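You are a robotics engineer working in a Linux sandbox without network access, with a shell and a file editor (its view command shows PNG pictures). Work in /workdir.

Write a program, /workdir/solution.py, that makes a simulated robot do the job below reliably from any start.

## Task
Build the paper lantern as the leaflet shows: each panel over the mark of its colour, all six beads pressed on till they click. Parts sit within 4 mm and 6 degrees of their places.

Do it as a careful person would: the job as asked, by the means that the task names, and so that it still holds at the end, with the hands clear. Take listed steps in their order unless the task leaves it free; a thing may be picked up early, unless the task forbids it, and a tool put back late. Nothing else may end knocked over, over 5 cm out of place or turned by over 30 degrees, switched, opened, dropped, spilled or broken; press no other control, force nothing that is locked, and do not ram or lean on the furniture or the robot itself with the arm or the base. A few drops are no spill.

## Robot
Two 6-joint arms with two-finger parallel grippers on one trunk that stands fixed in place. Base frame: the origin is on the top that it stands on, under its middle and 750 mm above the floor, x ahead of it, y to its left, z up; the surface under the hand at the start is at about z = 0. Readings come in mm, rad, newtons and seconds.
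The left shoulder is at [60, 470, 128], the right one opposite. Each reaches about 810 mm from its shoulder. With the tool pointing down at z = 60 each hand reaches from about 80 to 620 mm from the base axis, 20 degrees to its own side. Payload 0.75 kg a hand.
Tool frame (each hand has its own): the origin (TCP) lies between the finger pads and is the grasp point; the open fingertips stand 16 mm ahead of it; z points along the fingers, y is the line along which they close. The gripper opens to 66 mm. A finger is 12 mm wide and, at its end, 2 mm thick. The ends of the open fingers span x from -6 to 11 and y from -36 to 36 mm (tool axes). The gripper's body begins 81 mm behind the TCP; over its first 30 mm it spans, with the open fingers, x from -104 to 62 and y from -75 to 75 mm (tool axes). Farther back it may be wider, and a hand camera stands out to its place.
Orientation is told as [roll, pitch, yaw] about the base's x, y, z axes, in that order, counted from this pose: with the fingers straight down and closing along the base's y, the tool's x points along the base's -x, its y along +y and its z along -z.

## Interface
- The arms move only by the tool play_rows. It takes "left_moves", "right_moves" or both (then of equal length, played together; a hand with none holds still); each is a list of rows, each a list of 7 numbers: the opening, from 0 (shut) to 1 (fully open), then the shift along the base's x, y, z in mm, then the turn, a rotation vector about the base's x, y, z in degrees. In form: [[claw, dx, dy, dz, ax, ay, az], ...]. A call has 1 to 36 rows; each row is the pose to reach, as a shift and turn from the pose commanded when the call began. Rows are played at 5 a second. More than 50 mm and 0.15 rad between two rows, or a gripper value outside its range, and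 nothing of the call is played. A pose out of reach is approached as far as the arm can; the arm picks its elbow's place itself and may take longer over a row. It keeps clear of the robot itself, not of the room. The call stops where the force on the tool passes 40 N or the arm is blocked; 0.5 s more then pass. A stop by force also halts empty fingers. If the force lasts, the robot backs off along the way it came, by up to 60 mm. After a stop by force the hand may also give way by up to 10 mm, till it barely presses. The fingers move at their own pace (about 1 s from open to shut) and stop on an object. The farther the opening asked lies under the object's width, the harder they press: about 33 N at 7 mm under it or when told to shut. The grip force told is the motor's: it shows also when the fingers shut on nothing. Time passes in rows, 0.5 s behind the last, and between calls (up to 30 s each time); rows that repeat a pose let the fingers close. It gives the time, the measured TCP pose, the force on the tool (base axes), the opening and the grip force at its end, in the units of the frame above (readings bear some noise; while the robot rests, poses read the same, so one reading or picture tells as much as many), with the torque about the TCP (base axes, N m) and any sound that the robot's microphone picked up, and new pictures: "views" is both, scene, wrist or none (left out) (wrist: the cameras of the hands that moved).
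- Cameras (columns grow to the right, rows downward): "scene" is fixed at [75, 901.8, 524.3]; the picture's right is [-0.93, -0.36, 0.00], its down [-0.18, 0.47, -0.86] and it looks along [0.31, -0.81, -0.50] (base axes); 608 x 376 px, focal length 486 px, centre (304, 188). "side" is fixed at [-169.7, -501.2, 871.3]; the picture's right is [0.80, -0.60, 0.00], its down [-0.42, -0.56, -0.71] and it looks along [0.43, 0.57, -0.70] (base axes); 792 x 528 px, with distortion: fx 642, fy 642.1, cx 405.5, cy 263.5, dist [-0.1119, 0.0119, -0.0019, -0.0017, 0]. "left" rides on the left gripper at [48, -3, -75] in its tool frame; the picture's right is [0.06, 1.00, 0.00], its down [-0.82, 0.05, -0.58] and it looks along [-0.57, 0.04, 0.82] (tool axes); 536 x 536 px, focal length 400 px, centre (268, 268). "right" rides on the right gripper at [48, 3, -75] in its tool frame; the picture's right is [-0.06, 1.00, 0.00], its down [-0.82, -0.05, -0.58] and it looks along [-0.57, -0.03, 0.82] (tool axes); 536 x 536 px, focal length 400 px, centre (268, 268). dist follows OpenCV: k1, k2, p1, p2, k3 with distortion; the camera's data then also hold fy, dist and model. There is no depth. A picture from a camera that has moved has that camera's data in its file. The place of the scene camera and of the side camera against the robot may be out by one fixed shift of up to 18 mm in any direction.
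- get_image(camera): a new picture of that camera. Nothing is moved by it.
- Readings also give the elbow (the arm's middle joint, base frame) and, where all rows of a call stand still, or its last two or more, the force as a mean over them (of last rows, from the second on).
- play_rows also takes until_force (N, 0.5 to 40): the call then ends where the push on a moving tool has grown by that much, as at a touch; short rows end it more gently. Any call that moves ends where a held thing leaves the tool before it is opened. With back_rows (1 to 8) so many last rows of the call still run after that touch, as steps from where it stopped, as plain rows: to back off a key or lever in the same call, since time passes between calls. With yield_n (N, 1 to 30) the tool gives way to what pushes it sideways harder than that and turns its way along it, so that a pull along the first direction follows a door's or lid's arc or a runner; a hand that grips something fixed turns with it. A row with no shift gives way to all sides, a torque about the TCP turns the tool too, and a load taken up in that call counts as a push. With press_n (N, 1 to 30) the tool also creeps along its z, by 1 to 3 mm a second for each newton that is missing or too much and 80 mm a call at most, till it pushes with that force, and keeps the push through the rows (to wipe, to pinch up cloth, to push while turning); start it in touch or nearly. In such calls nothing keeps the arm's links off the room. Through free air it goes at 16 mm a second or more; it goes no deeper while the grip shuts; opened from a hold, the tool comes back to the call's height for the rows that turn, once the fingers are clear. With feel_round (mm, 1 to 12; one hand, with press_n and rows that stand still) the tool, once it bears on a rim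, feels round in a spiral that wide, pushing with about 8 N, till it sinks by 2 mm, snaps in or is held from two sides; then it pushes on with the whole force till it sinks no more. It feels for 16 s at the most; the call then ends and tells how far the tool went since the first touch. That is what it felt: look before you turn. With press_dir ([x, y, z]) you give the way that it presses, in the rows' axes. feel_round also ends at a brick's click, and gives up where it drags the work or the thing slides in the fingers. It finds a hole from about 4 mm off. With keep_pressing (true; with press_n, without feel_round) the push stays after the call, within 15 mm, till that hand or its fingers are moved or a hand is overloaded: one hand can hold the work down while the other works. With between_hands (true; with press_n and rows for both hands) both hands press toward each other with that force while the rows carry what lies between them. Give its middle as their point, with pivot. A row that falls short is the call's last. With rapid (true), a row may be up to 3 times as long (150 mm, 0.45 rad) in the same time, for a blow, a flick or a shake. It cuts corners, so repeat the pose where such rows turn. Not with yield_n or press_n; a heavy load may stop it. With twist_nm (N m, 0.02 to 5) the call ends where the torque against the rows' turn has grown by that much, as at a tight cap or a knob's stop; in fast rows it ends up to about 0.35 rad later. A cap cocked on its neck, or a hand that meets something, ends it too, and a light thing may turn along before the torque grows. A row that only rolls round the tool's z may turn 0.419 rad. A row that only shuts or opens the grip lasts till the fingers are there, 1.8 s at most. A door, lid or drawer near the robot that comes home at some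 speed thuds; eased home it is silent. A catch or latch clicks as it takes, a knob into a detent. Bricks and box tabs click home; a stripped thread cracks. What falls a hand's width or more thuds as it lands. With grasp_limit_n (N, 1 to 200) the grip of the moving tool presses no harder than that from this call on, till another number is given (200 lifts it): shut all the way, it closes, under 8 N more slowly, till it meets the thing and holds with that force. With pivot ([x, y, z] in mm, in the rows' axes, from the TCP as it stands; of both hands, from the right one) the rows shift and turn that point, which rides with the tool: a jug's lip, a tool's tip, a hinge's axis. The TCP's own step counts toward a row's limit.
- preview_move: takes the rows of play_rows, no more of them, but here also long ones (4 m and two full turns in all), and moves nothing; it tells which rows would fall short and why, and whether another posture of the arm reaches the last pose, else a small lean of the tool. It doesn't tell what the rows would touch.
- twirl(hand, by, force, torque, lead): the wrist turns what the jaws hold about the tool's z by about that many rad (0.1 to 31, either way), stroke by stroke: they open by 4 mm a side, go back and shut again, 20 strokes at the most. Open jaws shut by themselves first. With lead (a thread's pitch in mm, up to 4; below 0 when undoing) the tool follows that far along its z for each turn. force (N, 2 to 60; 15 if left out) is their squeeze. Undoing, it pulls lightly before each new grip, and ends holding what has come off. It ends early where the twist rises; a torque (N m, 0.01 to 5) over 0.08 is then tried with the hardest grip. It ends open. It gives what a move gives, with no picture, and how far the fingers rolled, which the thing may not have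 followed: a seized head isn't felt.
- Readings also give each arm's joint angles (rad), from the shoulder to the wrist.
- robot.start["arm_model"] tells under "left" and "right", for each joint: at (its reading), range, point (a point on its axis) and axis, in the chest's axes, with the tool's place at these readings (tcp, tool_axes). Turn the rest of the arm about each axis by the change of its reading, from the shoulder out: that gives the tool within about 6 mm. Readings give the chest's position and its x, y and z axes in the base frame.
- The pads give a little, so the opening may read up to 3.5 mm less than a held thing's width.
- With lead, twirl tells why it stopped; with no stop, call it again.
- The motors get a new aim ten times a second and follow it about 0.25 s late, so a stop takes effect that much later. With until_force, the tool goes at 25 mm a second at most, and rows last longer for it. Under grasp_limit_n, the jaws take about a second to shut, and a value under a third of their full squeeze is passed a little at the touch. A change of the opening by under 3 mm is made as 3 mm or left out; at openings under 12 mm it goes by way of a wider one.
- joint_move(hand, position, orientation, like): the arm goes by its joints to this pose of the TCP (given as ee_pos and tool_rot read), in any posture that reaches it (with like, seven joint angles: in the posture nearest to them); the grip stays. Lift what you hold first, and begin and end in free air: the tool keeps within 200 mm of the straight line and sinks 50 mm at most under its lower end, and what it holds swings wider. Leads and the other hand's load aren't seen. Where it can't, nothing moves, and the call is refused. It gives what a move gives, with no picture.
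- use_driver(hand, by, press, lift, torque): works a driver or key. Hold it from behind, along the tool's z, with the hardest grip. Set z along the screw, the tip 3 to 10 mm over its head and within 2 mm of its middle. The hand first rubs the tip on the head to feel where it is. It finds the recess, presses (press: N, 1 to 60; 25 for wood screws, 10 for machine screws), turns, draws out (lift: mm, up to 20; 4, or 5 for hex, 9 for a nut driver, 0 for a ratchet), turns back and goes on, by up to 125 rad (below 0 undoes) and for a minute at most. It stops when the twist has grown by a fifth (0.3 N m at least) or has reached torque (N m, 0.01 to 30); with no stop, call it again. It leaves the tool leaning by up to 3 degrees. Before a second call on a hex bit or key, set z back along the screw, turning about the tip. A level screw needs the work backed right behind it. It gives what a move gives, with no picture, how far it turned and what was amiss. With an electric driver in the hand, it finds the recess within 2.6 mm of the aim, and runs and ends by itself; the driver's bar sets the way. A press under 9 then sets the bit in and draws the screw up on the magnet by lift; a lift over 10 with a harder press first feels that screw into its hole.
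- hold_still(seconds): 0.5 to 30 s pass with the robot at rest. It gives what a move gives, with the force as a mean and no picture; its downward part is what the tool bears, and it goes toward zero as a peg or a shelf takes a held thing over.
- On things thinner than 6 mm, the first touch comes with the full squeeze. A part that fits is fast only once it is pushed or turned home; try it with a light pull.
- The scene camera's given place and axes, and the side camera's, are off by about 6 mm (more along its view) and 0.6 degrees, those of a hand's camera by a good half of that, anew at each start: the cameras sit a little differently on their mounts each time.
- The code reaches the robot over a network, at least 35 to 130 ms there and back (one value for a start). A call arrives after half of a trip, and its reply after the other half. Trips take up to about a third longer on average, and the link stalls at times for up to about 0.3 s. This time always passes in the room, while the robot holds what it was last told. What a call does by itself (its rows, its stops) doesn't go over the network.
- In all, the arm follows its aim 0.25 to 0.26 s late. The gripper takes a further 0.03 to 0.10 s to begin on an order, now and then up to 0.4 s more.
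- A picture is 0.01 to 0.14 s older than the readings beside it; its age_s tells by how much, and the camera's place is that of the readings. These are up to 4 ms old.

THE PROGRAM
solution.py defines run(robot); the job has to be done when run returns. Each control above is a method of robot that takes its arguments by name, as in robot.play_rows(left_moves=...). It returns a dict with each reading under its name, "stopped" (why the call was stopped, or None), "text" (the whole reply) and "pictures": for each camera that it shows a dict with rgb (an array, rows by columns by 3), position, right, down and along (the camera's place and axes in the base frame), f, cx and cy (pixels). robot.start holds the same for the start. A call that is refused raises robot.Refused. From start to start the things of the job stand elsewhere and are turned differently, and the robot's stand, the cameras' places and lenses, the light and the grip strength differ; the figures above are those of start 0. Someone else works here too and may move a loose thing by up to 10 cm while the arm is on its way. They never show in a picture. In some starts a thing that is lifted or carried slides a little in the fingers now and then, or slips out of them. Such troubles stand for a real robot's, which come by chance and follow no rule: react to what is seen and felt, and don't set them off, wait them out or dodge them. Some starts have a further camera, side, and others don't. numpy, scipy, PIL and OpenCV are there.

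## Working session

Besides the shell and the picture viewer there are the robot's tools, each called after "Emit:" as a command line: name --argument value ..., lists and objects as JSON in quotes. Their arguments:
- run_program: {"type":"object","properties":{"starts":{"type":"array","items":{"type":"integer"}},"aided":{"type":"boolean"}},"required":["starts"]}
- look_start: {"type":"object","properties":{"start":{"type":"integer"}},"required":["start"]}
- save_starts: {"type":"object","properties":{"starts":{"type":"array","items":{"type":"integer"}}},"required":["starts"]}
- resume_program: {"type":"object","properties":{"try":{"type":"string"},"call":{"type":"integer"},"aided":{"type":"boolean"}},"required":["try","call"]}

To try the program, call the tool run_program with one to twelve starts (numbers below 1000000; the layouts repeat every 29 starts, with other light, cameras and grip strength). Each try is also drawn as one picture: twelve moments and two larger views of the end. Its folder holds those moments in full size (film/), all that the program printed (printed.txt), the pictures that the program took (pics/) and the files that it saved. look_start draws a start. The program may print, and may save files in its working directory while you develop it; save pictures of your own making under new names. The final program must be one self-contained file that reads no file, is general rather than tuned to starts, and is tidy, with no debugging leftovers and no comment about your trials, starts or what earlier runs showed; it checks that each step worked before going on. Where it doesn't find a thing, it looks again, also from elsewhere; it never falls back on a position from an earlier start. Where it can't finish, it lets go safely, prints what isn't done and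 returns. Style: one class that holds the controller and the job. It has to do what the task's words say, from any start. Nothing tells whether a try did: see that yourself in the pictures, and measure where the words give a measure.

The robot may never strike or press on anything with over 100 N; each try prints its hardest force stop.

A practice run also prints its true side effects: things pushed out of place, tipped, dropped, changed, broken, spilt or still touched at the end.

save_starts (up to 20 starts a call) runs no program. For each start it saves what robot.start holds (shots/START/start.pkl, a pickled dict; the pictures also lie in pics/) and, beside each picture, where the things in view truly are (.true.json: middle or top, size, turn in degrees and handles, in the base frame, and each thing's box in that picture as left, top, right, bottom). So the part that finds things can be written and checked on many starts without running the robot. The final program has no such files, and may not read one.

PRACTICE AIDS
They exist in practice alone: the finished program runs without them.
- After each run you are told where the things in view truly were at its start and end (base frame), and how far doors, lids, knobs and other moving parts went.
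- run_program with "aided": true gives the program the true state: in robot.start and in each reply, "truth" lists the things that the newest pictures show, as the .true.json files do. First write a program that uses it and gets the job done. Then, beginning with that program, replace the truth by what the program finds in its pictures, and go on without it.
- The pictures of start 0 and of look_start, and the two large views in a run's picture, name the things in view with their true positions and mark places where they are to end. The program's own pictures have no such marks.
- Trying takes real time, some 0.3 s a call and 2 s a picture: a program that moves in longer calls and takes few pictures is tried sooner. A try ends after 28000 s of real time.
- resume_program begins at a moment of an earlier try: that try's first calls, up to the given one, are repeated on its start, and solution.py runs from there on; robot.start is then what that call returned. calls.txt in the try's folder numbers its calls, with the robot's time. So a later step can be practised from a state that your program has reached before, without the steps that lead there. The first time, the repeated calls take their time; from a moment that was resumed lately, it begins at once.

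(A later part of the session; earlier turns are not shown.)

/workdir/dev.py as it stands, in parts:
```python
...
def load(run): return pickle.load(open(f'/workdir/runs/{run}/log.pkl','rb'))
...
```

```bash
cd /workdir; cat src/d_find.py src/e_hand.py src/f_job.py src/z_tail.py
```

```text
    # ------------------------------------------------------------ finding the parts

    def park(self, arm):
        side = np.sign(self.shoulder(arm)[1])
        self.go(arm, tool_pose((300, 400 * side, 300), 0.0))

    def start_up(self):
        """Raises the hands and learns where their cameras ride."""
        for arm in self.arms:
            self.send(arm, [arm.command] * 2)
            self.look(arm)
            height = self.tool(arm)[2, 3]
            if height < 280:
                self.slide(arm, raised(self.tool(arm), 290 - height), step=30.0)
        self.park(self.right)

    def survey_base(self):
        """Finds the base, and calibrates both arms on it."""
        for middle in ((260, 160, 20), (300, 60, 20), (300, 280, 20), (380, 160, 20)):
            if any(self.sight_base(view) for view in self.see(self.left, middle, (400, 0, 15))):
                break
        else:
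            raise RuntimeError("base not found")
        self.floors["middle"] = 30.0
        looks = ((self.left, ((260, 0, 5), (250, 60, 25, 40), (250, 70, 20, -30), (300, 0, 45), (250, -60, 25, 30),
                              (260, -70, 15, -50), (210, 0, 10))),
                 (self.right, ((300, 0, 45), (330, -25, 45, 40), (330, 25, 45, -40))))
        for arm, arm_looks in looks:
            seen = sum(self.sight_base(view) for look in arm_looks
                       for view in self.see(arm, apply(self.base.frame, 20 * UP), look))
            self.park(arm)
            if seen <= len(arm_looks) / 2:
                raise RuntimeError(f"the {arm.name} camera does not see the base")

    def survey_posts(self):
        """Finds the posts that stand in their cups."""
        self.forget(self.loose("post"))
        wanted = 6 - len(self.seated("post"))
        middle = np.array([430, self.base.frame[1, 3] + 265, BOARD_TOP])
        self.floors["left"] = 175.0
        views = self.see(self.left, middle + 72 * UP, (340, 0, 35), (330, 45, 35), (330, -45, 35))
        guesses = scan(views, functools.partial(outline, SHAPES["post"], spacing=8), pose(None, middle), (100, 160))
        fits = [fit_pose(views, post_model, frame, (4, 2), (0.02, 0.02, 0.001, 9, 9, 3)) for _, frame in guesses[:14]]
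        for fit in sorted(fits, key=lambda fit: -fit.share):
            posts = self.loose("post")
            if len(posts) < wanted and fit.share > 0.3 and all(apart(fit.frame, post.frame) > 30 for post in posts):
                self.add_part("post", fit.frame)
                self.add_part("cup", pose(None, (*fit.frame[:2, 3], BOARD_TOP)))
        if len(self.loose("post")) == wanted:
            self.floors["left"] = 85.0

    def survey_board(self):
        """Finds the board and the places near it that look like the candle and the beads."""
        self.forget(self.loose("candle") + self.loose("bead"))
        self.floors["left"] = 85.0
        middle = np.array([320, self.base.frame[1, 3] + 270, 0])
        views = [view for x, y, turn in ((-70, -110, 30), (-50, 10, 0), (-70, 150, -30), (50, 100, 0), (50, -90, 0))
                 for view in self.see(self.left, middle + (x, y, 10), (330, turn, 12, 0, 0.2))]
        guesses = [scan(views, MODELS["board"][::3], yawed(turn, middle + (20, 0, 0)), (60, 80), 3.0)[0]
                   for turn in (-0.07, -0.035, 0, 0.035, 0.07)]
        fit = self.fit(self.board, views, max(guesses, key=lambda guess: guess[0])[1], (8, 4, 2),
                       (1e-4, 1e-4, 0.1, 20, 20, 0.1), MODELS["board"])
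        if fit.share < 0.3:
            raise RuntimeError("board not found")
        self.board = self.board or self.add_part("board", fit.frame)
        self.board.frame = fit.frame
        for kind, wanted, radius, height in (("candle", 1, 19, 35), ("bead", 6, 9, 14)):
            wanted -= len(self.seated(kind))
            for _, spot in spots(views, kind, middle + height * UP, (220, 260), radius, self.hidden)[:wanted]:
                self.add_part(kind, pose(None, spot - KINDS[kind].middle * UP))
        self.floors["left"] = 30.0

    def identify(self, part):
        """Looks closely at a candle or a bead for how it stands or lies; False if none is there."""
        is_bead, kind = part.kind == "bead", KINDS[part.kind]
        spot, near = apply(part.frame, kind.middle * UP), 150 if is_bead else 200
        views = self.see(self.left, spot, (near, 0, 12), (near, -60, 42), (near, 60, 42))
        spot = meeting(views, part.kind, spot, kind.width / 2)
        axes = tipped_axes((1.5, 10), (2.2, 8), (2.8, 3)) if is_bead else tipped_axes((0.26, 4), (1.57, 12))
        fits = [self.fit(part, views, pointing(axis, spot - kind.middle * axis), (12, 8, 5, 3, 2, 2),
                         (0.3, 0.3, 0.3, 9, 9, 9)) for axis in axes]
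        fit = max(fits, key=lambda fit: fit.share + is_bead * 0.2 * hole_evidence(views, fit.frame))
        if is_bead and tilt_of(fit.frame) < 14:
            fit = self.fit(part, views, pose(None, fit.frame[:3, 3]), (4, 2, 2), (1e-4, 1e-4, 1e-4, 9, 9, 9))
        part.frame = pointing(fit.frame[:3, 2], fit.frame[:3, 3])
        return fit.share > 0.4

    def survey_roof(self):
        """Finds the roof with the right hand's camera."""
        arm, seen = self.right, 0
        middle = self.roof.frame[:3, 3] if self.roof else np.array([225, self.base.frame[1, 3] - 310, BOARD_TOP])
        for look in ((380, 0, 12), (270, 0, 5), (270, 60, 20, 40), (270, -50, 25, -30), (270, -60, 15, 40),
                     (280, 10, 40)):
            if any(self.sight_roof(view, middle) for view in self.see(arm, middle + ROOF_THICK * UP, look)):
                middle, seen = self.roof.frame[:3, 3], seen + 1
        if seen < 3:
            raise RuntimeError("roof not found")

    def survey_panels(self):
        """Finds the panels that stand in their racks."""
        self.forget(self.loose("panel") + self.loose("rack"))
        middle = np.array([428, self.base.frame[1, 3] - 290, BOARD_TOP])
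        views = self.see(self.right, middle + 140 * UP, (250, 0, 25), (250, -45, 30), (250, 40, 30), (200, 0, 10))
        for frame, colour in find_panels(views, middle, (100, 140)):
            known = [panel for panel in self.parts if panel.kind == "panel"]
            if sum(panel.colour == colour for panel in known) < 2 and all(apart(frame, panel.frame) > 35
                                                                          for panel in known):
                self.add_part("panel", frame, colour)
                self.add_part("rack", frame)
        for panel in self.loose("panel"):
            panel.frame = self.fit(panel, views, None, (4, 2), (0.03, 0.03, 0.1, 4, 4, 1)).frame
        self.floors["right"] = 60.0 if len(self.loose("panel") + self.seated("panel")) == 6 else 175.0

    # ------------------------------------------------------------ taking and placing

    def fitness(self, arm, frames, part):
        """How good these poses of the open hand are: their room, less a little for a twisted wrist."""
        room, q = np.inf, None
        for frame in frames:
            q = self.posture(arm, frame, q)
            if q is None:
                return -np.inf
            room = np.minimum(room, self.room(arm, self.balls(arm, q, KINDS[part.kind].spread, False), (part,)))
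            if room.min() < 1:
                return -np.inf
        return -3 * np.log(np.exp(-room / 3).sum() + 0.02) - abs(q[3]) - abs(q[5])

    def best_seat(self, arm, part, hold, seats):
        """The fitness and the pose of the best of these seats for a part that is held so."""
        above = KINDS[part.kind].above
        rises = np.linspace(0, above, int(above / 20) + 1)
        scores = [self.fitness(arm, [raised(seat @ inverse(hold), rise) for rise in rises], part) for seat in seats]
        return max(scores), seats[np.argmax(scores)]

    def plan(self, arm, part, holds, turns, seats):
        """The best grasp, as seen from the part, from which it can be put on one of the seats.

        holds are (cost, tool pose in the part's frame); each may be turned about the part's z."""
        best, best_score = None, -np.inf
        for cost, hold in sorted(holds, key=lambda item: item[0]):
            if 12 - cost < best_score:
                break
            grasps = [yawed(turn) @ hold for turn in turns]
            tools = [part.frame @ grasp for grasp in grasps]
            scores = [self.fitness(arm, (tool, backed(tool, 20), backed(tool, 50)), part) for tool in tools]
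            for k in np.argsort(scores)[:-4:-1]:
                if scores[k] - cost > best_score:
                    score = min(scores[k], self.best_seat(arm, part, inverse(grasps[k]), seats)[0]) - cost
                    if score > best_score:
                        best, best_score = grasps[k], score
        return best_score, best

    def take(self, arm, part, grasp, hover, lift):
        """Looks at the part once more, grips it and lifts it."""
        arm.claw = KINDS[part.kind].spread / OPENING
        self.go(arm, backed(part.frame @ grasp, hover))
        fit = self.fit(part, [self.look(arm)], slack=(0.02, 0.02, 0.01, 6, 6, 0.5))
        if fit.share < 0.4:
            raise Lost(part)
        part.frame = fit.frame
        tool = part.frame @ grasp
        self.settle(arm, backed(tool, 16), tool[:3, 2], within=1.0)
        if not self.slide(arm, tool, step=6.0, touching=True):
            raise RuntimeError(f"the fingers met something at the {part.kind}")
        if abs(self.grip(arm, 0) + 1.5 - KINDS[part.kind].width) > 3.5:
            raise Lost(part)
        arm.held, arm.hold = part, inverse(self.tool(arm)) @ part.frame
        self.slide(arm, raised(self.tool(arm), lift), step=10.0)
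        self.check_hold(arm, [self.look(arm)])

    def check_hold(self, arm, views):
        """Measures how the part sits in the fingers."""
        fit = self.fit(arm.held, views, None, (14, 8, 4, 2), (0.05, 0.05, 0.05, 5, 5, 5))
        arm.hold, arm.held.frame = inverse(self.tool(arm)) @ fit.frame, fit.frame

    def register(self, views):
        """Corrects the cameras' poses by the part of the lantern that is built on next."""
        landmark = (self.seated("roof") or [self.base])[0]
        for view in views:
            fit = self.fit(landmark, [view], None, (5, 3, 2), (0.003, 0.003, 0.01, 3, 3, 0.7))
            if fit.good > 30:
                view["cam"] = landmark.frame @ inverse(fit.frame) @ view["cam"]
        return views

    def aim(self, arm, *looks):
        """Measures where the held part is over the lantern, with these looks of the other hand too."""
        target = raised(arm.held.frame, -70 if arm.held is self.roof else 20)[:3, 3]
        views = self.see(self.other(arm), target, *looks)
        self.check_hold(arm, self.register([self.look(arm)] + views))

    def lower(self, arm, seat):
        """Lowers what is held to its seat; False if it catches."""
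        tool, engage = seat @ inverse(arm.hold), KINDS[arm.held.kind].engage
        self.settle(arm, raised(tool, engage + 4), -UP, arm.hold[:3, 3], within=0.8)
        for height in sorted({max(engage - 8, -1.5), -1.5}, reverse=True):
            moved = self.slide(arm, raised(tool, height), step=5.0, touching=True)
            if not moved or arm.held.frame[2, 3] - seat[2, 3] > max(height, 0) + 4:
                self.slide(arm, raised(tool, engage + 15))
                return False
        return True

    def release(self, arm, rise):
        """Opens the fingers and lifts them off."""
        part, tool = arm.held, self.tool(arm)
        arm.held = None
        self.grip(arm, KINDS[part.kind].spread)
        self.slide(arm, raised(tool, rise), step=12.0)

    def push(self, arm, force):
        """Presses straight down with this force and lets up again; True if something clicked."""
        torque = self.chain(arm, arm.q)[1][3:].T @ -UP
        rest = arm.q + arm.sag
        self.send(arm, [rest + torque * force * share / STIFFNESS + np.sign(torque) * BAND * min(1, 3 * share)
                        for share in (0.2, 0.4, 0.6, 0.8, 1, 1, 1)])
        clicked = "click" in self.reply["text"]
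        self.report_push(arm, force)
        self.send(arm, self.swing(arm, arm.command, arm.q + arm.sag, 10.0) + [arm.q + arm.sag])
        arm.lead = np.zeros(6)
        return clicked

    def put(self, arm, seats, *looks):
        """Sets what is held on the best of these seats on the base, and gives that seat."""
        part, kind = arm.held, KINDS[arm.held.kind]
        score, seat = self.best_seat(arm, part, arm.hold, self.on_base(seats))
        if score == -np.inf:
            raise RuntimeError(f"no room to place the {part.kind}")
        self.go(arm, raised(seat @ inverse(arm.hold), kind.above))
        if kind.above > kind.engage + 40:
            self.slide(arm, raised(seat @ inverse(arm.hold), kind.engage + 25))
        for _ in range(3):
            self.aim(arm, *looks)
            if self.lower(arm, seat):
                return inverse(self.base.frame) @ seat
        raise RuntimeError(f"the {part.kind} does not go on")

    def leave(self, arm, seat):
        """Lets go of a part that is on its seat."""
        part = arm.held
        self.release(arm, max(55, KINDS[part.kind].above))
        part.seat, part.frame = seat, self.base.frame @ seat

    # ------------------------------------------------------------ the steps

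    def far_first(self, places):
        """These places on the base, the farthest from the left shoulder first."""
        shoulder = self.shoulder(self.left)
        return sorted(places, key=lambda place: -np.linalg.norm(apply(self.base.frame, place) - shoulder))

    def on_base(self, seats):
        return [self.base.frame @ seat for seat in seats]

    def set_post(self, hole):
        arm = self.left
        seats = [yawed(turn, hole) for turn in ALL_ROUND]
        post = min(self.loose("post"), key=lambda post: apart(post.frame, self.base.frame))
        holds = [(abs(lean) / 2, tool_pose(136 * UP, 0, np.radians(lean))) for lean in (0, 10, 20)]
        _, grasp = self.plan(arm, post, holds, ALL_ROUND, self.on_base(seats))
        self.take(arm, post, grasp, 60, 45)
        self.leave(arm, self.put(arm, seats))

    def set_candle(self):
        arm, candle = self.left, self.loose("candle")[0]
        seats = [yawed(turn, BASE_TOP * UP) for turn in np.radians(np.arange(0, 360, 5))]
        holds = [(cost, tool_pose(46 * UP, 0, np.radians(lean))) for cost, lean in ((0, 22), (1, 30), (2, -15))]
        _, grasp = self.plan(arm, candle, holds, ALL_ROUND, self.on_base(seats))
        self.take(arm, candle, grasp, 60, 40)
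        self.leave(arm, self.put(arm, seats))

    def set_roof(self):
        seats = [yawed(k * np.pi / 3, (HOLE_FLOOR + POST_SHOULDER) * UP) for k in range(6)]
        holds = [(lean / 4, tool_pose(37 * UP, 0, np.radians(lean))) for lean in range(0, 70, 10)]
        self.park(self.right)
        plans = [(*self.plan(arm, self.roof, holds, ALL_ROUND, self.on_base(seats)), arm) for arm in self.arms]
        _, grasp, arm = max(plans, key=lambda plan: plan[0])
        self.take(arm, self.roof, grasp, 70, 40)
        self.leave(arm, self.put(arm, seats, (350, -20, 55), (350, 25, 55)))
        self.park(self.other(arm))
        views = self.see(self.left, self.roof.frame[:3, 3], (230, -40, 25), (230, 40, 25))
        fit = self.fit(self.roof, views, None, (7, 4, 2), (0.05, 0.05, 0.02, 3, 3, 9))
        self.roof.seat, self.roof.frame = inverse(self.base.frame) @ fit.frame, fit.frame

    def set_bead(self, pin):
        arm = self.left
        seats = [yawed(turn, pin) for turn in ALL_ROUND]
        bead = min(self.loose("bead"), key=lambda bead: apart(bead.frame, self.base.frame))
        self.identify(bead)
        holds = [(abs(lean) / 4, backed(tool_pose(5 * UP, 0, np.radians(lean)), 16)) for lean in (0, 10, 20)]
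        _, grasp = self.plan(arm, bead, holds, ALL_ROUND, self.on_base(seats))
        self.take(arm, bead, grasp, 45, 30)
        seat = self.put(arm, seats)
        for force in (8, 14, 20, 27, 34):
            if self.push(arm, force):
                break
        self.leave(arm, seat)

    # ------------------------------------------------------------ panels

    @staticmethod
    def tab_grasp(offset, lean, roll):
        """A hand on a panel's tab, this far along it and leaning out over the nearer end."""
        return backed(tool_pose((0, offset, 143), -np.sign(offset) * np.pi / 2, np.radians(lean), roll), 16)

    def take_panel(self, panel):
        arm = self.right
        holds = [(0, self.tab_grasp(-21, 50, np.pi))]
        scores = [self.fitness(arm, [backed(panel.frame @ yawed(turn) @ holds[0][1], back) for back in (0, 20, 50)],
                               panel) for turn in (0, np.pi)]
        panel.frame = panel.frame @ yawed(np.pi * np.argmax(scores))
        self.take(arm, panel, holds[0][1], 50, 40)

    def hand_over(self):
        """Passes the panel from the right hand to the left."""
        giver, taker, panel = self.right, self.left, self.right.held
        grasp, best, best_score = self.tab_grasp(12, 15, 0.0), None, -np.inf
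        for x, y, z, turn, roll in itertools.product((150, 200, 250), (-110, -60, -10, 40), (290, 330),
                                                     (-0.4, -0.2, 0, 0.2, 0.4), (0, -0.3, -0.6)):
            frame = yawed(turn, (x, y, z)) @ pose(rotation((roll, 0, 0))) @ pose(None, -145 * UP)
            postures = [self.posture(giver, frame @ inverse(giver.hold), spare=2.0),
                        self.posture(taker, frame @ grasp, spare=2.0)]
            if all(q is not None for q in postures):
                room = min(self.clearances(giver, postures[0]).min(),
                           self.room(taker, self.balls(taker, postures[1])).min(), 35)
                score = room + 10 * min(q[2] for q in postures) - 5 * sum(abs(q[3]) for q in postures)
                if score > best_score:
                    best, best_score = frame, score
        self.go(giver, best @ inverse(giver.hold))
        taker.claw = KINDS["panel"].spread / OPENING
        self.go(taker, backed(panel.frame @ grasp, 55))
        fit = self.fit(panel, [self.look(taker)], None, (10, 6, 3, 2), (0.02, 0.01, 0.01, 4, 4, 2))
        tool = fit.frame @ grasp
        self.settle(taker, backed(tool, 18), tool[:3, 2], within=1.2)
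        self.slide(taker, tool, step=6.0, touching=True)
        self.grip(taker, 0)
        taker.held, taker.hold = panel, inverse(self.tool(taker)) @ fit.frame
        giver.held = None
        self.grip(giver, KINDS["panel"].spread)
        self.slide(giver, backed(self.tool(giver), 60), step=15.0)

    @staticmethod
    def way_into(slot, lean):
        """A panel's poses from over a slot to its seat; it may lean out of its plane at first."""
        def at(depth, along=0.0, tip=0.0):
            share = max(1 - depth / 90, 0)
            return (slot @ pose(rotation((0, lean * share, 0))) @ pose(None, (0, along, -depth))
                    @ pose(rotation((-np.radians(tip), 0, 0))))
        return [at(-42, -2.5, 6), at(-18, -2.5, 6), at(-9, -2.5, 6), at(0, -2.5, 6), at(0, 1.5, 6), at(7, 1, 5), at(16, 0, 2),
                at(40), at(65), at(90), at(120), at(137)]

    def insert_panel(self, side):
        arm, panel = self.left, self.left.held
        ways = []
        for flip, lean in itertools.product((0, np.pi), (0, 4, -4, 8, -8, 12, -12, 16, -16)):
            slot = self.roof.frame @ self.roof_turn() @ yawed(side_angle(side)) @ yawed(flip, (SLOT_APOTHEM, 0, ROOF_THICK))
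            way = self.way_into(slot, np.radians(lean))
            score = self.fitness(arm, [frame @ inverse(arm.hold) for frame in way[:1] + way[6:-1]], panel)
            ways.append((score - abs(lean) / 3, way))
        score, way = max(ways, key=lambda item: item[0])
        self.go(arm, way[0] @ inverse(arm.hold))
        for _ in range(3):
            self.slide(arm, way[1] @ inverse(arm.hold))
            self.aim(arm, (300, 0, 55))
            tools = [frame @ inverse(arm.hold) for frame in way]
            self.settle(arm, tools[2], -way[2][:3, 2], arm.hold[:3, 3], within=0.8)
            if self.glide(arm, tools[3:7], 2.5):
                break
        else:
            raise RuntimeError("the panel does not enter the roof")
        self.glide(arm, tools[7:-1], 10.0)
        self.glide(arm, tools[-1:], 4.0)
        self.leave(arm, inverse(self.base.frame) @ way[-1])

    def roof_turn(self):
        """The turn in the roof's frame that brings its corners in line with the base's."""
        return yawed(-np.round(yaw_of(self.roof.seat) * 3 / np.pi) * np.pi / 3)

    def glide(self, arm, tools, step):
        """Moves through these poses while in touch with things; False if the hand stays behind."""
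        path = [arm.q]
        for tool in tools:
            more = self.line(arm, tool, path[-1], step)
            if more is None:
                raise RuntimeError("out of reach")
            path += more
        return self.follow(arm, path[1:], touching=True) and self.tool(arm)[2, 3] - tools[-1][2, 3] < 4.5


def run(robot):
    LanternBuilder(robot).build()
```

```bash
cd /workdir; cat devrun.py dev.py fake.py solution.py build.py
```

```text
"""dev wrapper: logging + checkpoints"""
import pickle, numpy as np, time, traceback, shutil
import lantern
from lantern import *
np.set_printoptions(suppress=True,linewidth=170,precision=2)
class Spy:
    def __init__(s,r): s._r=r; s.start=r.start; s.Refused=r.Refused; s.calls=0; s.truth=r.start.get('truth'); s.events=[]
    def __getattr__(s,n):
        f=getattr(s._r,n)
        def g(**k):
            s.calls+=1; o=f(**k)
            if o.get('truth'): s.truth=o['truth']
            extra=[l for l in o['text'].split('\n') if not l.startswith(('left_','right_','time','chest','taken','pictures')) and 'joints allow' not in l]
            if o.get('stopped') or extra: s.events.append((s.calls,o.get('stopped'),extra)); s.say('EVT',s.calls,o.get('time'),o.get('stopped'),extra)
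            return o
        return g
    def say(s,*a):
        with open('dbg.txt','a') as f: print(*a,file=f)
class Dev(LanternBuilder):
    def __init__(s,robot,state=None):
        shutil.copy('/workdir/lantern.py','lantern_used.py')
        r=Spy(robot); s.views=[]
        if state is None and robot.start['time']>0:
            import glob,os
            for f in sorted(glob.glob('/workdir/runs/*/*.pkl'),reverse=True):
                if os.path.basename(f) in('views.pkl','log.pkl') or f<'/workdir/runs/014': continue
                d=pickle.load(open(f,'rb'))['reply']
                if abs(d['time']-robot.start['time'])<1.2 and np.allclose(d['left_ee_pos'],robot.start['left_ee_pos'],atol=2.5) and np.allclose(d['right_ee_pos'],robot.start['right_ee_pos'],atol=2.5): state=f[14:]; break
            assert state,'no checkpoint'
        if state is None: super().__init__(r)
        else:
            s.__dict__.update(pickle.load(open('/workdir/runs/'+state,'rb'))); s.robot=r; r.calls=s.calls0; s.views=[]; s.read(robot.start)
            s.random=np.random.default_rng(0); s.colours=s.colours and tuple(s.colours)
            for p in s.parts: p.shape=SHAPES[p.kind]
    def note(s,*a): s.robot.say(f"[{s.robot.calls} t{s.reply['time']:.0f} v{len(s.views)}]",*[np.round(x,2) if isinstance(x,(float,np.ndarray,np.floating)) else x for x in a])
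    def look(s,arm):
        v=super().look(arm); w=dict(v); w['arm']=None; w['hand']=arm.name; w['soft']=np.clip(v['soft']+.5,0,255).astype('u1'); w['truth']=s.robot.truth; w['call']=s.robot.calls; w['tool']=s.tool(arm); w['opening']=arm.opening; w['parts']=[(p.kind,p.frame) for p in s.parts]; w['held']=[(a.held.kind,s.tool(a)@a.hold) for a in s.arms if a.held]; s.views.append(w); v['n']=len(s.views)-1; return v
    quiet=False
    def fit(s,part,views,frame=None,*a,**k):
        f=super().fit(part,views,frame,*a,**k)
        if part is not None and not s.quiet:
            g=gap(part.frame,f.frame); s.note('  fit',part.kind,len(views),'share %.2f good %.0f'%(f.share,f.good),np.degrees(g[:3]).round(1),g[3:].round(1))
        return f
    def hush(s,name,*a,**k):
        q=s.quiet; s.quiet=True
        try: return getattr(LanternBuilder,name)(s,*a,**k)
        finally: s.quiet=q
    def identify(s,part,*a,**k):
        r=s.hush('identify',part,*a,**k); s.note('identify',part.kind,r,part.frame[:3,3].round(1),'tilt %.0f'%tilt_of(part.frame)); return r
    def sight_base(s,v): r=s.hush('sight_base',v); return r or s.note('NO BASE')
    def sight_roof(s,v,*a): r=s.hush('sight_roof',v,*a); return r or s.note('NO ROOF')
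    def settle(s,arm,*a,**k):
        c=s.robot.calls; m=super().settle(arm,*a,**k); s.note('  settle %.2f in %d'%(m,s.robot.calls-c)); return m
    def slide(s,arm,target,*a,**k):
        r=super().slide(arm,target,*a,**k)
        if k.get('touching'): s.note('  slide lag',(s.tool(arm)-target)[:3,3].round(1),s.reply[arm.name+'_ft_force'],'open',arm.opening)
        return r
    def glide(s,arm,tools,*a,**k):
        r=super().glide(arm,tools,*a,**k); s.note('  glide',r,(s.tool(arm)-tools[-1])[:3,3].round(1),s.reply[arm.name+'_ft_force'],'open',arm.opening); return r
    def report_push(s,arm,force): s.note('  push',force,(inverse(s.roof.frame)@arm.held.frame)[:3,3].round(1) if arm.held else s.tool(arm)[:3,3],s.reply[arm.name+'_ft_force'],'open',arm.opening)
    def grip(s,arm,w,**k):
        r=super().grip(arm,w,**k); s.note('  grip',arm.name,w,'->',r,s.reply[arm.name+'_grasp_force']); return r
    def plan(s,arm,part,*a,**k):
        t=time.process_time(); r=super().plan(arm,part,*a,**k); s.note('plan',arm.name,part.kind,part.frame[:3,3].round(),'score %.1f'%r[0],'lean',r[1] is not None and round(180-tilt_of(r[1])),'cpu %.1f'%(time.process_time()-t)); return r
    def truth(s,name): return [t for t in s.robot.truth or [] if name in t['name']]
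    def mark(s,name):
        s.calls0=s.robot.calls; s.note('CHECKPOINT',name)
        pickle.dump({k:v for k,v in s.__dict__.items() if k not in('robot','views')},open(name+'.pkl','wb'))
    def finish(s):
        s.mark('end'); pickle.dump(s.views,open('views.pkl','wb'))
def main(robot,f,state=None):
    b=Dev(robot,state)
    try: f(b)
    except Exception: tb=traceback.format_exc(); print(tb[-120:]); b.note(' < '.join(reversed([l.split(' in ')[-1].strip()+':'+l.split('line ')[1].split(',')[0] for l in tb.split('\n') if l.startswith('  File')])),tb.split('\n')[-2])
    finally: b.finish()
import cv2, numpy as np, pickle
from scipy.spatial.transform import Rotation as Rot
R0=np.diag([-1.,1,-1])
def RR(rpy): return Rot.from_euler('xyz',rpy).as_matrix()@R0
def load(run): return pickle.load(open(f'/workdir/runs/{run}/log.pkl','rb'))
def shots(L):
    out=[]; last=None
    for n,h,o in L:
        if n in('move','start'): last=o
        else: out.append((n,h,o['pictures'][h],last))
    return out
def sheet(ims,name,cols=3,scale=1):
    ims=[cv2.cvtColor(np.ascontiguousarray(i),cv2.COLOR_RGB2BGR) for i in ims]
    H=max(i.shape[0] for i in ims); W=max(i.shape[1] for i in ims)
    ims=[cv2.copyMakeBorder(i,0,H-i.shape[0],0,W-i.shape[1],0) for i in ims]
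    while len(ims)%cols: ims.append(np.zeros_like(ims[0]))
    im=np.vstack([np.hstack(ims[i:i+cols]) for i in range(0,len(ims),cols)])
    if scale!=1: im=cv2.resize(im,None,fx=scale,fy=scale,interpolation=cv2.INTER_AREA if scale<1 else cv2.INTER_CUBIC)
    cv2.imwrite(f'/workdir/v/{name}.png',im)
import sys; sys.path.insert(0,'/workdir')
np.set_printoptions(suppress=True,linewidth=170,precision=2)
def views(run):
    V=pickle.load(open(f'/workdir/runs/{run}/views.pkl','rb'))
    for v in V: v['rgb']=v['soft']; v['soft']=v['soft'].astype('f4')
    return V
def state(run,name='end'):
    import lantern
    b=object.__new__(lantern.LanternBuilder); b.__dict__.update(pickle.load(open(f'/workdir/runs/{run}/{name}.pkl','rb'))); b.note=lambda *a:print(*a); return b
def draw(v,P,k=1,col=(0,255,255),im=None):
    import lantern
    if im is None: im=cv2.resize(v['rgb'],None,fx=k,fy=k,interpolation=cv2.INTER_CUBIC)
    for u in lantern.project(v,np.asarray(P)[:,:3]):
        if np.abs(u).max()<2000: cv2.circle(im,tuple(((u+.5)*k-.5).round().astype(int).tolist()),1 if k>1 else 0,col,-1)
    return im
def rectify(v,origin,ex,ey,xr,yr,k=8,grid=5):
    import lantern
    xs=np.arange(xr[0],xr[1],1/k); ys=np.arange(yr[1],yr[0],-1/k)
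    P=np.array(origin)+xs[None,:,None]*np.array(ex)+ys[:,None,None]*np.array(ey)
    u=lantern.project(v,P).astype('f4'); im=cv2.remap(v['rgb'],u[...,0],u[...,1],cv2.INTER_CUBIC)
    if grid:
        for x in range(int(np.ceil(xr[0]/grid))*grid,int(xr[1]),grid):
            for y in range(int(np.ceil(yr[0]/grid))*grid,int(yr[1]),grid):
                cv2.circle(im,(int((x-xr[0])*k),int((yr[1]-y)*k)),1 if (x%(2*grid) or y%(2*grid)) else 2,(0,0,255),-1)
        for y in range(int(np.ceil(yr[0]/grid/2))*grid*2,int(yr[1]),grid*2): cv2.putText(im,str(y),(0,int((yr[1]-y)*k)),0,.4,(0,255,255))
        for x in range(int(np.ceil(xr[0]/grid/2))*grid*2,int(xr[1]),grid*2): cv2.putText(im,str(x),(int((x-xr[0])*k),10),0,.4,(0,255,255))
    return im
def tri(*obs):
    import lantern
    rs=[(v['cam'][:3,3],lantern.sight(v,u)) for v,u in obs]
    return np.linalg.solve(sum(np.eye(3)-np.outer(r,r) for p,r in rs),sum((np.eye(3)-np.outer(r,r))@p for p,r in rs))
"""kinematic dry run: perfect arm, no pictures (fits return the belief)"""
from dev import *
from lantern import *
import time
class Fake(LanternBuilder):
    t=0
    def note(s,*a): print('  ',*a)
    def mark(s,n): print('MARK',n,'rows',s.t)
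    def send(s,arm,cmds,**k):
        s.t+=len(cmds)+3; arm.command=cmds[-1]; arm.q=cmds[-1]-arm.sag-arm.lead; arm.opening=max(arm.claw*66,s.width(arm))
        if arm.held: arm.held.frame=s.tool(arm)@arm.hold
        return True
    def width(s,arm):
        if arm.claw>0: return 0
        tip=apply(s.tool(arm),(0,0,10)); p=min([p for p in s.parts if p.kind in KINDS],key=lambda p:distance(p.shape,p.frame,tip[None])[0]); return KINDS[p.kind].width-1.5
    def settle(s,arm,target,*a,**k):
        q=s.posture(arm,target,arm.q,spare=0.)
        if q is None: raise RuntimeError('settle out of reach')
        arm.lead=np.zeros(6); s.send(arm,[q+arm.sag]*20); return 0
    def look(s,arm): return {'cam':s.camera(arm),'arm':arm,'q':arm.q}
    def fit(s,part,views,frame=None,*a,**k): return Record(frame=part.frame if frame is None else frame,share=.8,good=200)
    def push(s,*a): return True
    def identify(s,part): s.see(s.left,apply(part.frame,9*UP),(150,0,12),(150,-60,42),(150,60,42)); return True
def fake(run,name='end'):
    b=state(run,name); b.__class__=Fake; del b.note
    for p in b.parts: p.shape=SHAPES[p.kind]
    b.random=np.random.default_rng(0); b.colours=tuple(b.colours)
    return b
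def _go(s,arm,target):
    try: LanternBuilder.go(s,arm,target)
    except RuntimeError:
        q=s.posture(arm,target); print('GO FAIL',arm.name,s.tool(arm)[:3,3],target[:3,3],s.clearances(arm,arm.q),q is not None and s.clearances(arm,q),arm.q,q); raise
Fake.go=_go
import sys; sys.path.insert(0,'/workdir')
from devrun import *
def job(b):
    L,R=b.left,b.right
    b.survey_panels(); b.colours=tuple(b.colours)
    b.set_roof(); b.mark('roof')
    pins=[apply(b.roof.seat,POST_CIRCLE*level(k*np.pi/3)+ROOF_THICK*UP) for k in range(6)]
    for pin in b.far_first(pins)[:2]: b.set_bead(pin)
    b.mark('beads'); b.park(L)
    for side in [k for k in range(6) if b.colours[k]=='red']:
        b.take_panel([p for p in b.loose('panel') if p.colour=='red'][0]); b.hand_over(); b.insert_panel(side); b.park(L)
def run(robot): main(robot,job)
import glob
open('/workdir/lantern.py','w').write(''.join(open(f).read() for f in sorted(glob.glob('/workdir/src/*.py'))))
```

View /workdir/start0/pics/000_scene.png

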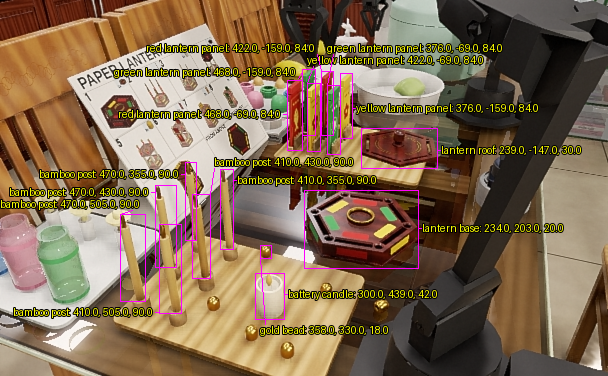

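```bash
cd /workdir; cat runs/025_start0/dbg.txt | cut -c1-170; ls runs/025_start0
```

```text
[236 t394 v4]   fit panel 4 share 0.46 good 246 [ 0.2  1.  -1.1] [-1.7  1.1  0.3]
[236 t394 v4]   fit panel 4 share 0.54 good 253 [ 0.   1.1 -1.4] [-1.8 -0.  -0.3]
[236 t394 v4]   fit panel 4 share 0.67 good 332 [-0.2  1.2 -1.7] [-2.3 -0.5  0.1]
[236 t394 v4]   fit panel 4 share 0.60 good 267 [ 0.   1.1 -1.4] [-3.4 -0.  -0.3]
[236 t394 v4]   fit panel 4 share 0.61 good 314 [ 0.2  0.8 -1.1] [-2.8  1.  -0.2]
[236 t394 v4]   fit panel 4 share 0.55 good 242 [ 0.   0.6 -0.9] [-2.3 -0.4 -0.3]
[237 t404 v4] plan left roof [ 239. -150.    8.] score 6.6 lean 20 cpu 0.1
[237 t404 v4] plan right roof [ 239. -150.    8.] score -3.8 lean 50 cpu 0.9
[239 t410 v5]   fit roof 1 share 0.72 good 183 [0.2 0.3 0.1] [-2.2  0.  -0.1]
[243 t416 v5]   settle 0.52 in 4
[244 t418 v5]   slide lag [-1.4 -0.6  0.3] [-3.3, 11.0, -1.0] open 48.3
[245 t419 v5]   grip left 0 -> 24.8 32.7
[247 t421 v6]   fit roof 1 share 0.47 good 51 [-0.4 -0.3  0.1] [-0.6 -0.7  0.1]
[253 t433 v9]   fit base 1 share 0.00 good 0 [0. 0. 0.] [0. 0. 0.]
[253 t433 v9]   fit base 1 share 0.66 good 291 [ 0.  -0.   0.2] [0.2 1.2 0.1]
[253 t433 v9]   fit base 1 share 0.64 good 244 [-0.1  0.1  0.1] [ 0.1  0.6 -0.2]
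[253 t433 v9]   fit roof 3 share 0.55 good 488 [ 0.  -0.1 -0.2] [-1.3  0.1 -0. ]
[255 t437 v9]   settle 0.73 in 2
[256 t438 v9]   slide lag [-0.6  1.   0.3] [-0.1, -0.5, 1.1] open 24.8
[257 t440 v9]   slide lag [ 0.8 -0.2  1.5] [-0.1, -0.4, 4.4] open 24.8
[258 t442 v9]   grip left 48.0 -> 47.8 0.1
[264 t455 v11]   fit roof 2 share 0.73 good 428 [-0.  -0.1  0.3] [0.8 0.2 0.2]
[264 t455 v11] CHECKPOINT roof
[270 t468 v14] identify bead True [239.7 376.5   7.9] tilt 0
[270 t468 v14] plan left bead [240. 376.   8.] score -1.6 lean 0 cpu 1.3
[272 t472 v15]   fit bead 1 share 0.65 good 38 [-0.1  0.4  0. ] [0.1 0.2 0.1]
[275 t477 v15]   settle 0.34 in 3
[276 t478 v15]   slide lag [0.6 0.5 0.8] [0.1, -0.6, 2.8] open 29.8
[277 t479 v15]   grip left 0 -> 15.9 33.2
[279 t481 v16]   fit bead 1 share 0.78 good 27 [ 0.  -0.5 -0.2] [-0.2  0.9  0.6]
[281 t486 v17]   fit roof 1 share 0.53 good 59 [-0.  -0.   0.1] [ 0.3 -0.2  0.1]
[281 t486 v17]   fit bead 1 share 0.62 good 21 [ 0.1 -0.8  0.1] [-0.5 -0.2 -1.1]
[286 t494 v17]   settle 1.08 in 5
[287 t495 v17]   slide lag [ 0.4  0.2 -0.9] [1.7, -0.3, 2.7] open 15.9
[288 t496 v17]   slide lag [ 0.7 -0.6  2.2] [3.3, -3.2, 11.2] open 15.9
[289 t498 v17]   push 8 [-41.8 -71.2   8.6] [-0.9, 0.8, 12.9] open 15.9
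[291 t501 v17]   push 14 [-41.5 -70.3   8.3] [1.1, -0.5, 19.5] open 15.9
EVT 292 502.4 None ['heard: snap']
[293 t504 v17]   push 20 [-40.6 -68.5   6.2] [1.2, -0.3, 21.7] open 15.5
[295 t508 v17]   push 27 [-40.4 -68.1   5.8] [3.2, -2.3, 33.5] open 15.5
[297 t511 v17]   push 34 [-38.7 -66.6   2.6] [1.9, -2.0, 37.2] open 14.8
[299 t514 v17]   grip left 30.0 -> 29.8 0.1
[306 t527 v20] identify bead True [361.4 325.7   7.2] tilt 0
[306 t527 v20] plan left bead [361. 326.   7.] score -1.7 lean 0 cpu 1.0
[308 t532 v21]   fit bead 1 share 0.67 good 40 [-0.4 -0.2 -0. ] [-0.   0.1 -0.1]
[314 t542 v21]   settle 0.60 in 6
[315 t543 v21]   slide lag [-0.3  0.1 -1.5] [0.6, 1.2, 1.9] open 29.8
[316 t544 v21]   grip left 0 -> 16.1 32.9
[318 t546 v22]   fit bead 1 share 0.68 good 23 [-0.2  0.1  0.1] [-0.4  0.8  0.7]
[320 t552 v23]   fit roof 1 share 0.57 good 49 [0.  0.  0.1] [ 0.1  0.3 -0. ]
[320 t552 v23]   fit bead 1 share 0.58 good 19 [-0.5  0.8  0.1] [-0.2 -3.9  1.1]
[321 t554 v23]   settle 0.65 in 1
[322 t555 v23]   slide lag [-1.  -0.8 -0.7] [-0.8, -0.2, 2.7] open 15.2
[323 t556 v23]   slide lag [ 0.3 -2.4  4.4] [0.0, -1.1, 10.6] open 15.2
[324 t558 v23]   push 8 [-86.   -0.1  10.8] [-1.1, 2.6, 11.8] open 15.2
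[326 t561 v23]   push 14 [-87.8   2.   10. ] [1.2, 1.2, 16.7] open 15.2
[328 t564 v23]   push 20 [-89.    3.2   9.9] [2.6, -1.8, 24.2] open 15.2
EVT 330 567.7 None ['heard: snap']
[330 t568 v23]   push 27 [-88.8   3.1   9. ] [1.2, 2.3, 30.0] open 15.2
[332 t571 v23]   push 34 [-88.1   1.9   9. ] [2.3, 0.7, 36.6] open 15.2
[334 t574 v23]   grip left 30.0 -> 30.2 0.1
[335 t576 v23] CHECKPOINT beads
[338 t584 v24]   fit panel 1 share 0.49 good 34 [-0.3  0.2  0.3] [1.1 0.1 0. ]
[342 t590 v24]   settle 0.87 in 4
[343 t592 v24]   slide lag [-1.1 -0.5 -0.8] [-5.9, -3.6, -0.1] open 26.0
[344 t593 v24]   grip right 0 -> 10.8 33.3
[346 t595 v25]   fit panel 1 share 0.46 good 40 [-1.1 -0.9  0.9] [ 2.3 -3.6  1.5]
[349 t606 v26]   fit panel 1 share 0.65 good 66 [-0.5  0.2 -0. ] [-2.6  2.   0.3]
[352 t611 v26]   settle 0.56 in 3
[353 t612 v26]   slide lag [-0.9  0.7  0.1] [-0.2, -1.5, 3.2] open 26.2
[354 t614 v26]   grip left 0 -> 10.8 33.2
[355 t615 v26]   grip right 26.0 -> 25.8 0.1
[361 t632 v28]   fit roof 1 share 0.78 good 133 [0. 0. 0.] [-0.5  0.4 -0.2]
[361 t632 v28]   fit roof 1 share 0.65 good 210 [-0.   0.1 -0.1] [-2.4  0.9 -0. ]
[361 t632 v28]   fit panel 2 share 0.53 good 157 [-0.4  1.9  0.1] [ 0.9 -0.1 -3.4]
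[362 t634 v28]   settle 0.75 in 1
[363 t638 v28]   glide True [-0.7 -1.1 -0.5] [-0.3, -0.8, 2.5] open 10.8
[364 t641 v28]   glide True [0.9 2.  0.3] [-0.6, -0.7, 2.6] open 10.8
[365 t642 v28]   glide True [0.7 0.  0.6] [1.0, -1.5, 5.3] open 10.8
[366 t645 v28]   grip left 26.0 -> 25.8 0.0
[370 t656 v29]   fit panel 1 share 0.54 good 52 [-1.   0.6 -0.2] [ 0.4 -1.9 -0.2]
[372 t659 v29]   settle 1.10 in 2
[373 t661 v29]   slide lag [-0.2  0.1 -0.5] [-5.1, -3.7, -0.6] open 25.8
[374 t662 v29]   grip right 0 -> 10.9 33.2
[376 t664 v30]   fit panel 1 share 0.55 good 43 [0.1 0.2 0.7] [ 0.2  1.9 -1.1]
[379 t675 v31]   fit panel 1 share 0.63 good 59 [ 0.6 -0.7  0.5] [ 1.1 -1.3  0.1]
[382 t679 v31]   settle 0.50 in 3
[383 t681 v31]   slide lag [-0.6  1.1  2.4] [1.1, -0.6, 2.4] open 25.8
[384 t682 v31]   grip left 0 -> 10.8 32.6
[385 t684 v31]   grip right 26.0 -> 25.8 0.0
[391 t699 v33]   fit roof 1 share 0.76 good 119 [ 0.   0.  -0.4] [-0.4 -0.7  0.1]
[391 t699 v33]   fit roof 1 share 0.62 good 77 [ 0.   0.  -0.4] [-2.  -0.2 -0. ]
[391 t699 v33]   fit panel 2 share 0.54 good 144 [-0.1  1.   0.4] [-0.5  0.6 -3. ]
[392 t700 v33]   settle 0.73 in 1
[393 t704 v33]   glide True [ 0.9  0.5 -1.7] [-0.8, 2.2, 0.4] open 10.8
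[394 t708 v33]   glide True [3.1 2.9 0.2] [0.1, -0.7, 1.8] open 10.8
[395 t709 v33]   glide True [0.3 3.5 0.2] [0.5, 0.0, 3.1] open 10.8
[396 t711 v33]   grip left 26.0 -> 25.8 0.1
[398 t716 v33] CHECKPOINT end
beads.pkl
calls.txt
dbg.txt
end.pkl
film
film.png
lantern_used.py
pics
printed.txt
roof.pkl
solution.py
views.pkl
```

```bash
cd /workdir; cat t3.py; cat runs/019_start8/solution.py; grep -h EVT runs/*/dbg.txt | cut -c1-330 | sort -k5 | awk '!s[$5 $6 $7 $8]++' | head -12; python3 -c "
import json;d=json.load(open('shots/8/pics/'+sorted(__import__('os').listdir('shots/8/pics'))[-1].split('.')[0]+'.true.json'));print([t for t in d['things'] if 'bead' in t['name']][:3])"
```

```text
from dev import *
from lantern import *
O=load('019_start8'); b=state('019_start8'); L=b.left
bad=np.array(['body' in o[2] for o in O]); S=b.shoulder(L)
rows=[]
for o,x in zip(O,bad):
    q=o[0]; T,_,J=b.chain(L,q); B=placed_balls(hand_balls(28),T); r=np.hypot(*(B[:,:2]-S[:2]).T)-B[:,3]
    u=unit(J[2]-S); t=np.clip((B[:,:3]-S)@u,0,300); du=np.linalg.norm(B[:,:3]-S-t[:,None]*u,axis=1)-B[:,3]
    low=B[:,2]-B[:,3]<35; mid=(B[:,2]-B[:,3]<110)
    rows.append((x,r[low].min() if low.any() else 999,r[mid].min(),du.min(),np.hypot(*(T[:2,3]-S[:2])),T[2,3],np.degrees(np.arccos(-T[2,2])),q[2],q[4],q[5],np.linalg.norm(J[4]-S)))
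R=np.array(rows)
np.set_printoptions(precision=1)
print('good min',R[~bad].min(0))
for k in (1,2,3,7,10):
    print(k,np.sort(R[~bad,k])[:6],np.sort(R[~bad,k])[-3:])
g=R[~bad].min(0); un=bad&(R[:,1]>=g[1])&(R[:,2]>=g[2])&(R[:,3]>=g[3]); print(un.sum()); print(R[un][:30])
import sys; sys.path.insert(0,'/workdir')
from devrun import *
def job(b):
    L,R=b.left,b.right
    b.floors['left']=100
    b.go(L,tool_pose((300,470,220),0))
    rng=np.random.default_rng(0); out=[]; b.robot.say=lambda *a:None
    while len(out)<260:
        a=rng.uniform(-1,.8); r=rng.uniform(100,200)
        T=tool_pose(b.shoulder(L)*(1,1,0)+r*level(a)+UP*rng.choice([18,25,70]),a+rng.uniform(-2.6,2.6),rng.choice([0,0,-.3,.3,.75,-.6]))
        q=b.posture(L,T,spare=.3)
        if q is None: continue
        B=b.balls(L,q,28); d=b.room(L,B,floors=False)
        if not -12<d<40: continue
        first=b.chain(L,L.command)[0]; P=b.swing(L,L.command,q,150)
        rows=[[.42,*g[3:].tolist(),*np.degrees(g[:3]).tolist()] for g in (gap(first,b.chain(L,x)[0]) for x in P)]
        o=b.robot._r.preview_move(left_moves=rows); b.robot.calls+=1
        out.append((q,d,o['text'],len(rows),{k:v for k,v in o.items() if k not in('text','pictures')}))
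    pickle.dump(out,open('log.pkl','wb'))
def run(robot): main(robot,job)
EVT 91 173.1 None ["left hand out of reach, approached as far as the arm can: row 1 (row 1: the arm would meet the robot's body; short by 12.0 mm and 0.07 rad)"]
EVT 292 502.4 None ['heard: snap']
[{'name': 'gold bead', 'centre': [316.0, 572.0, 9.0], 'size': [18.0, 18.0, 19.0], 'yaw': -57.0, 'tilt': 124, 'foot_top_z': [-6.0, 24.0], 'box': [271, 424, 282, 434]}]
```

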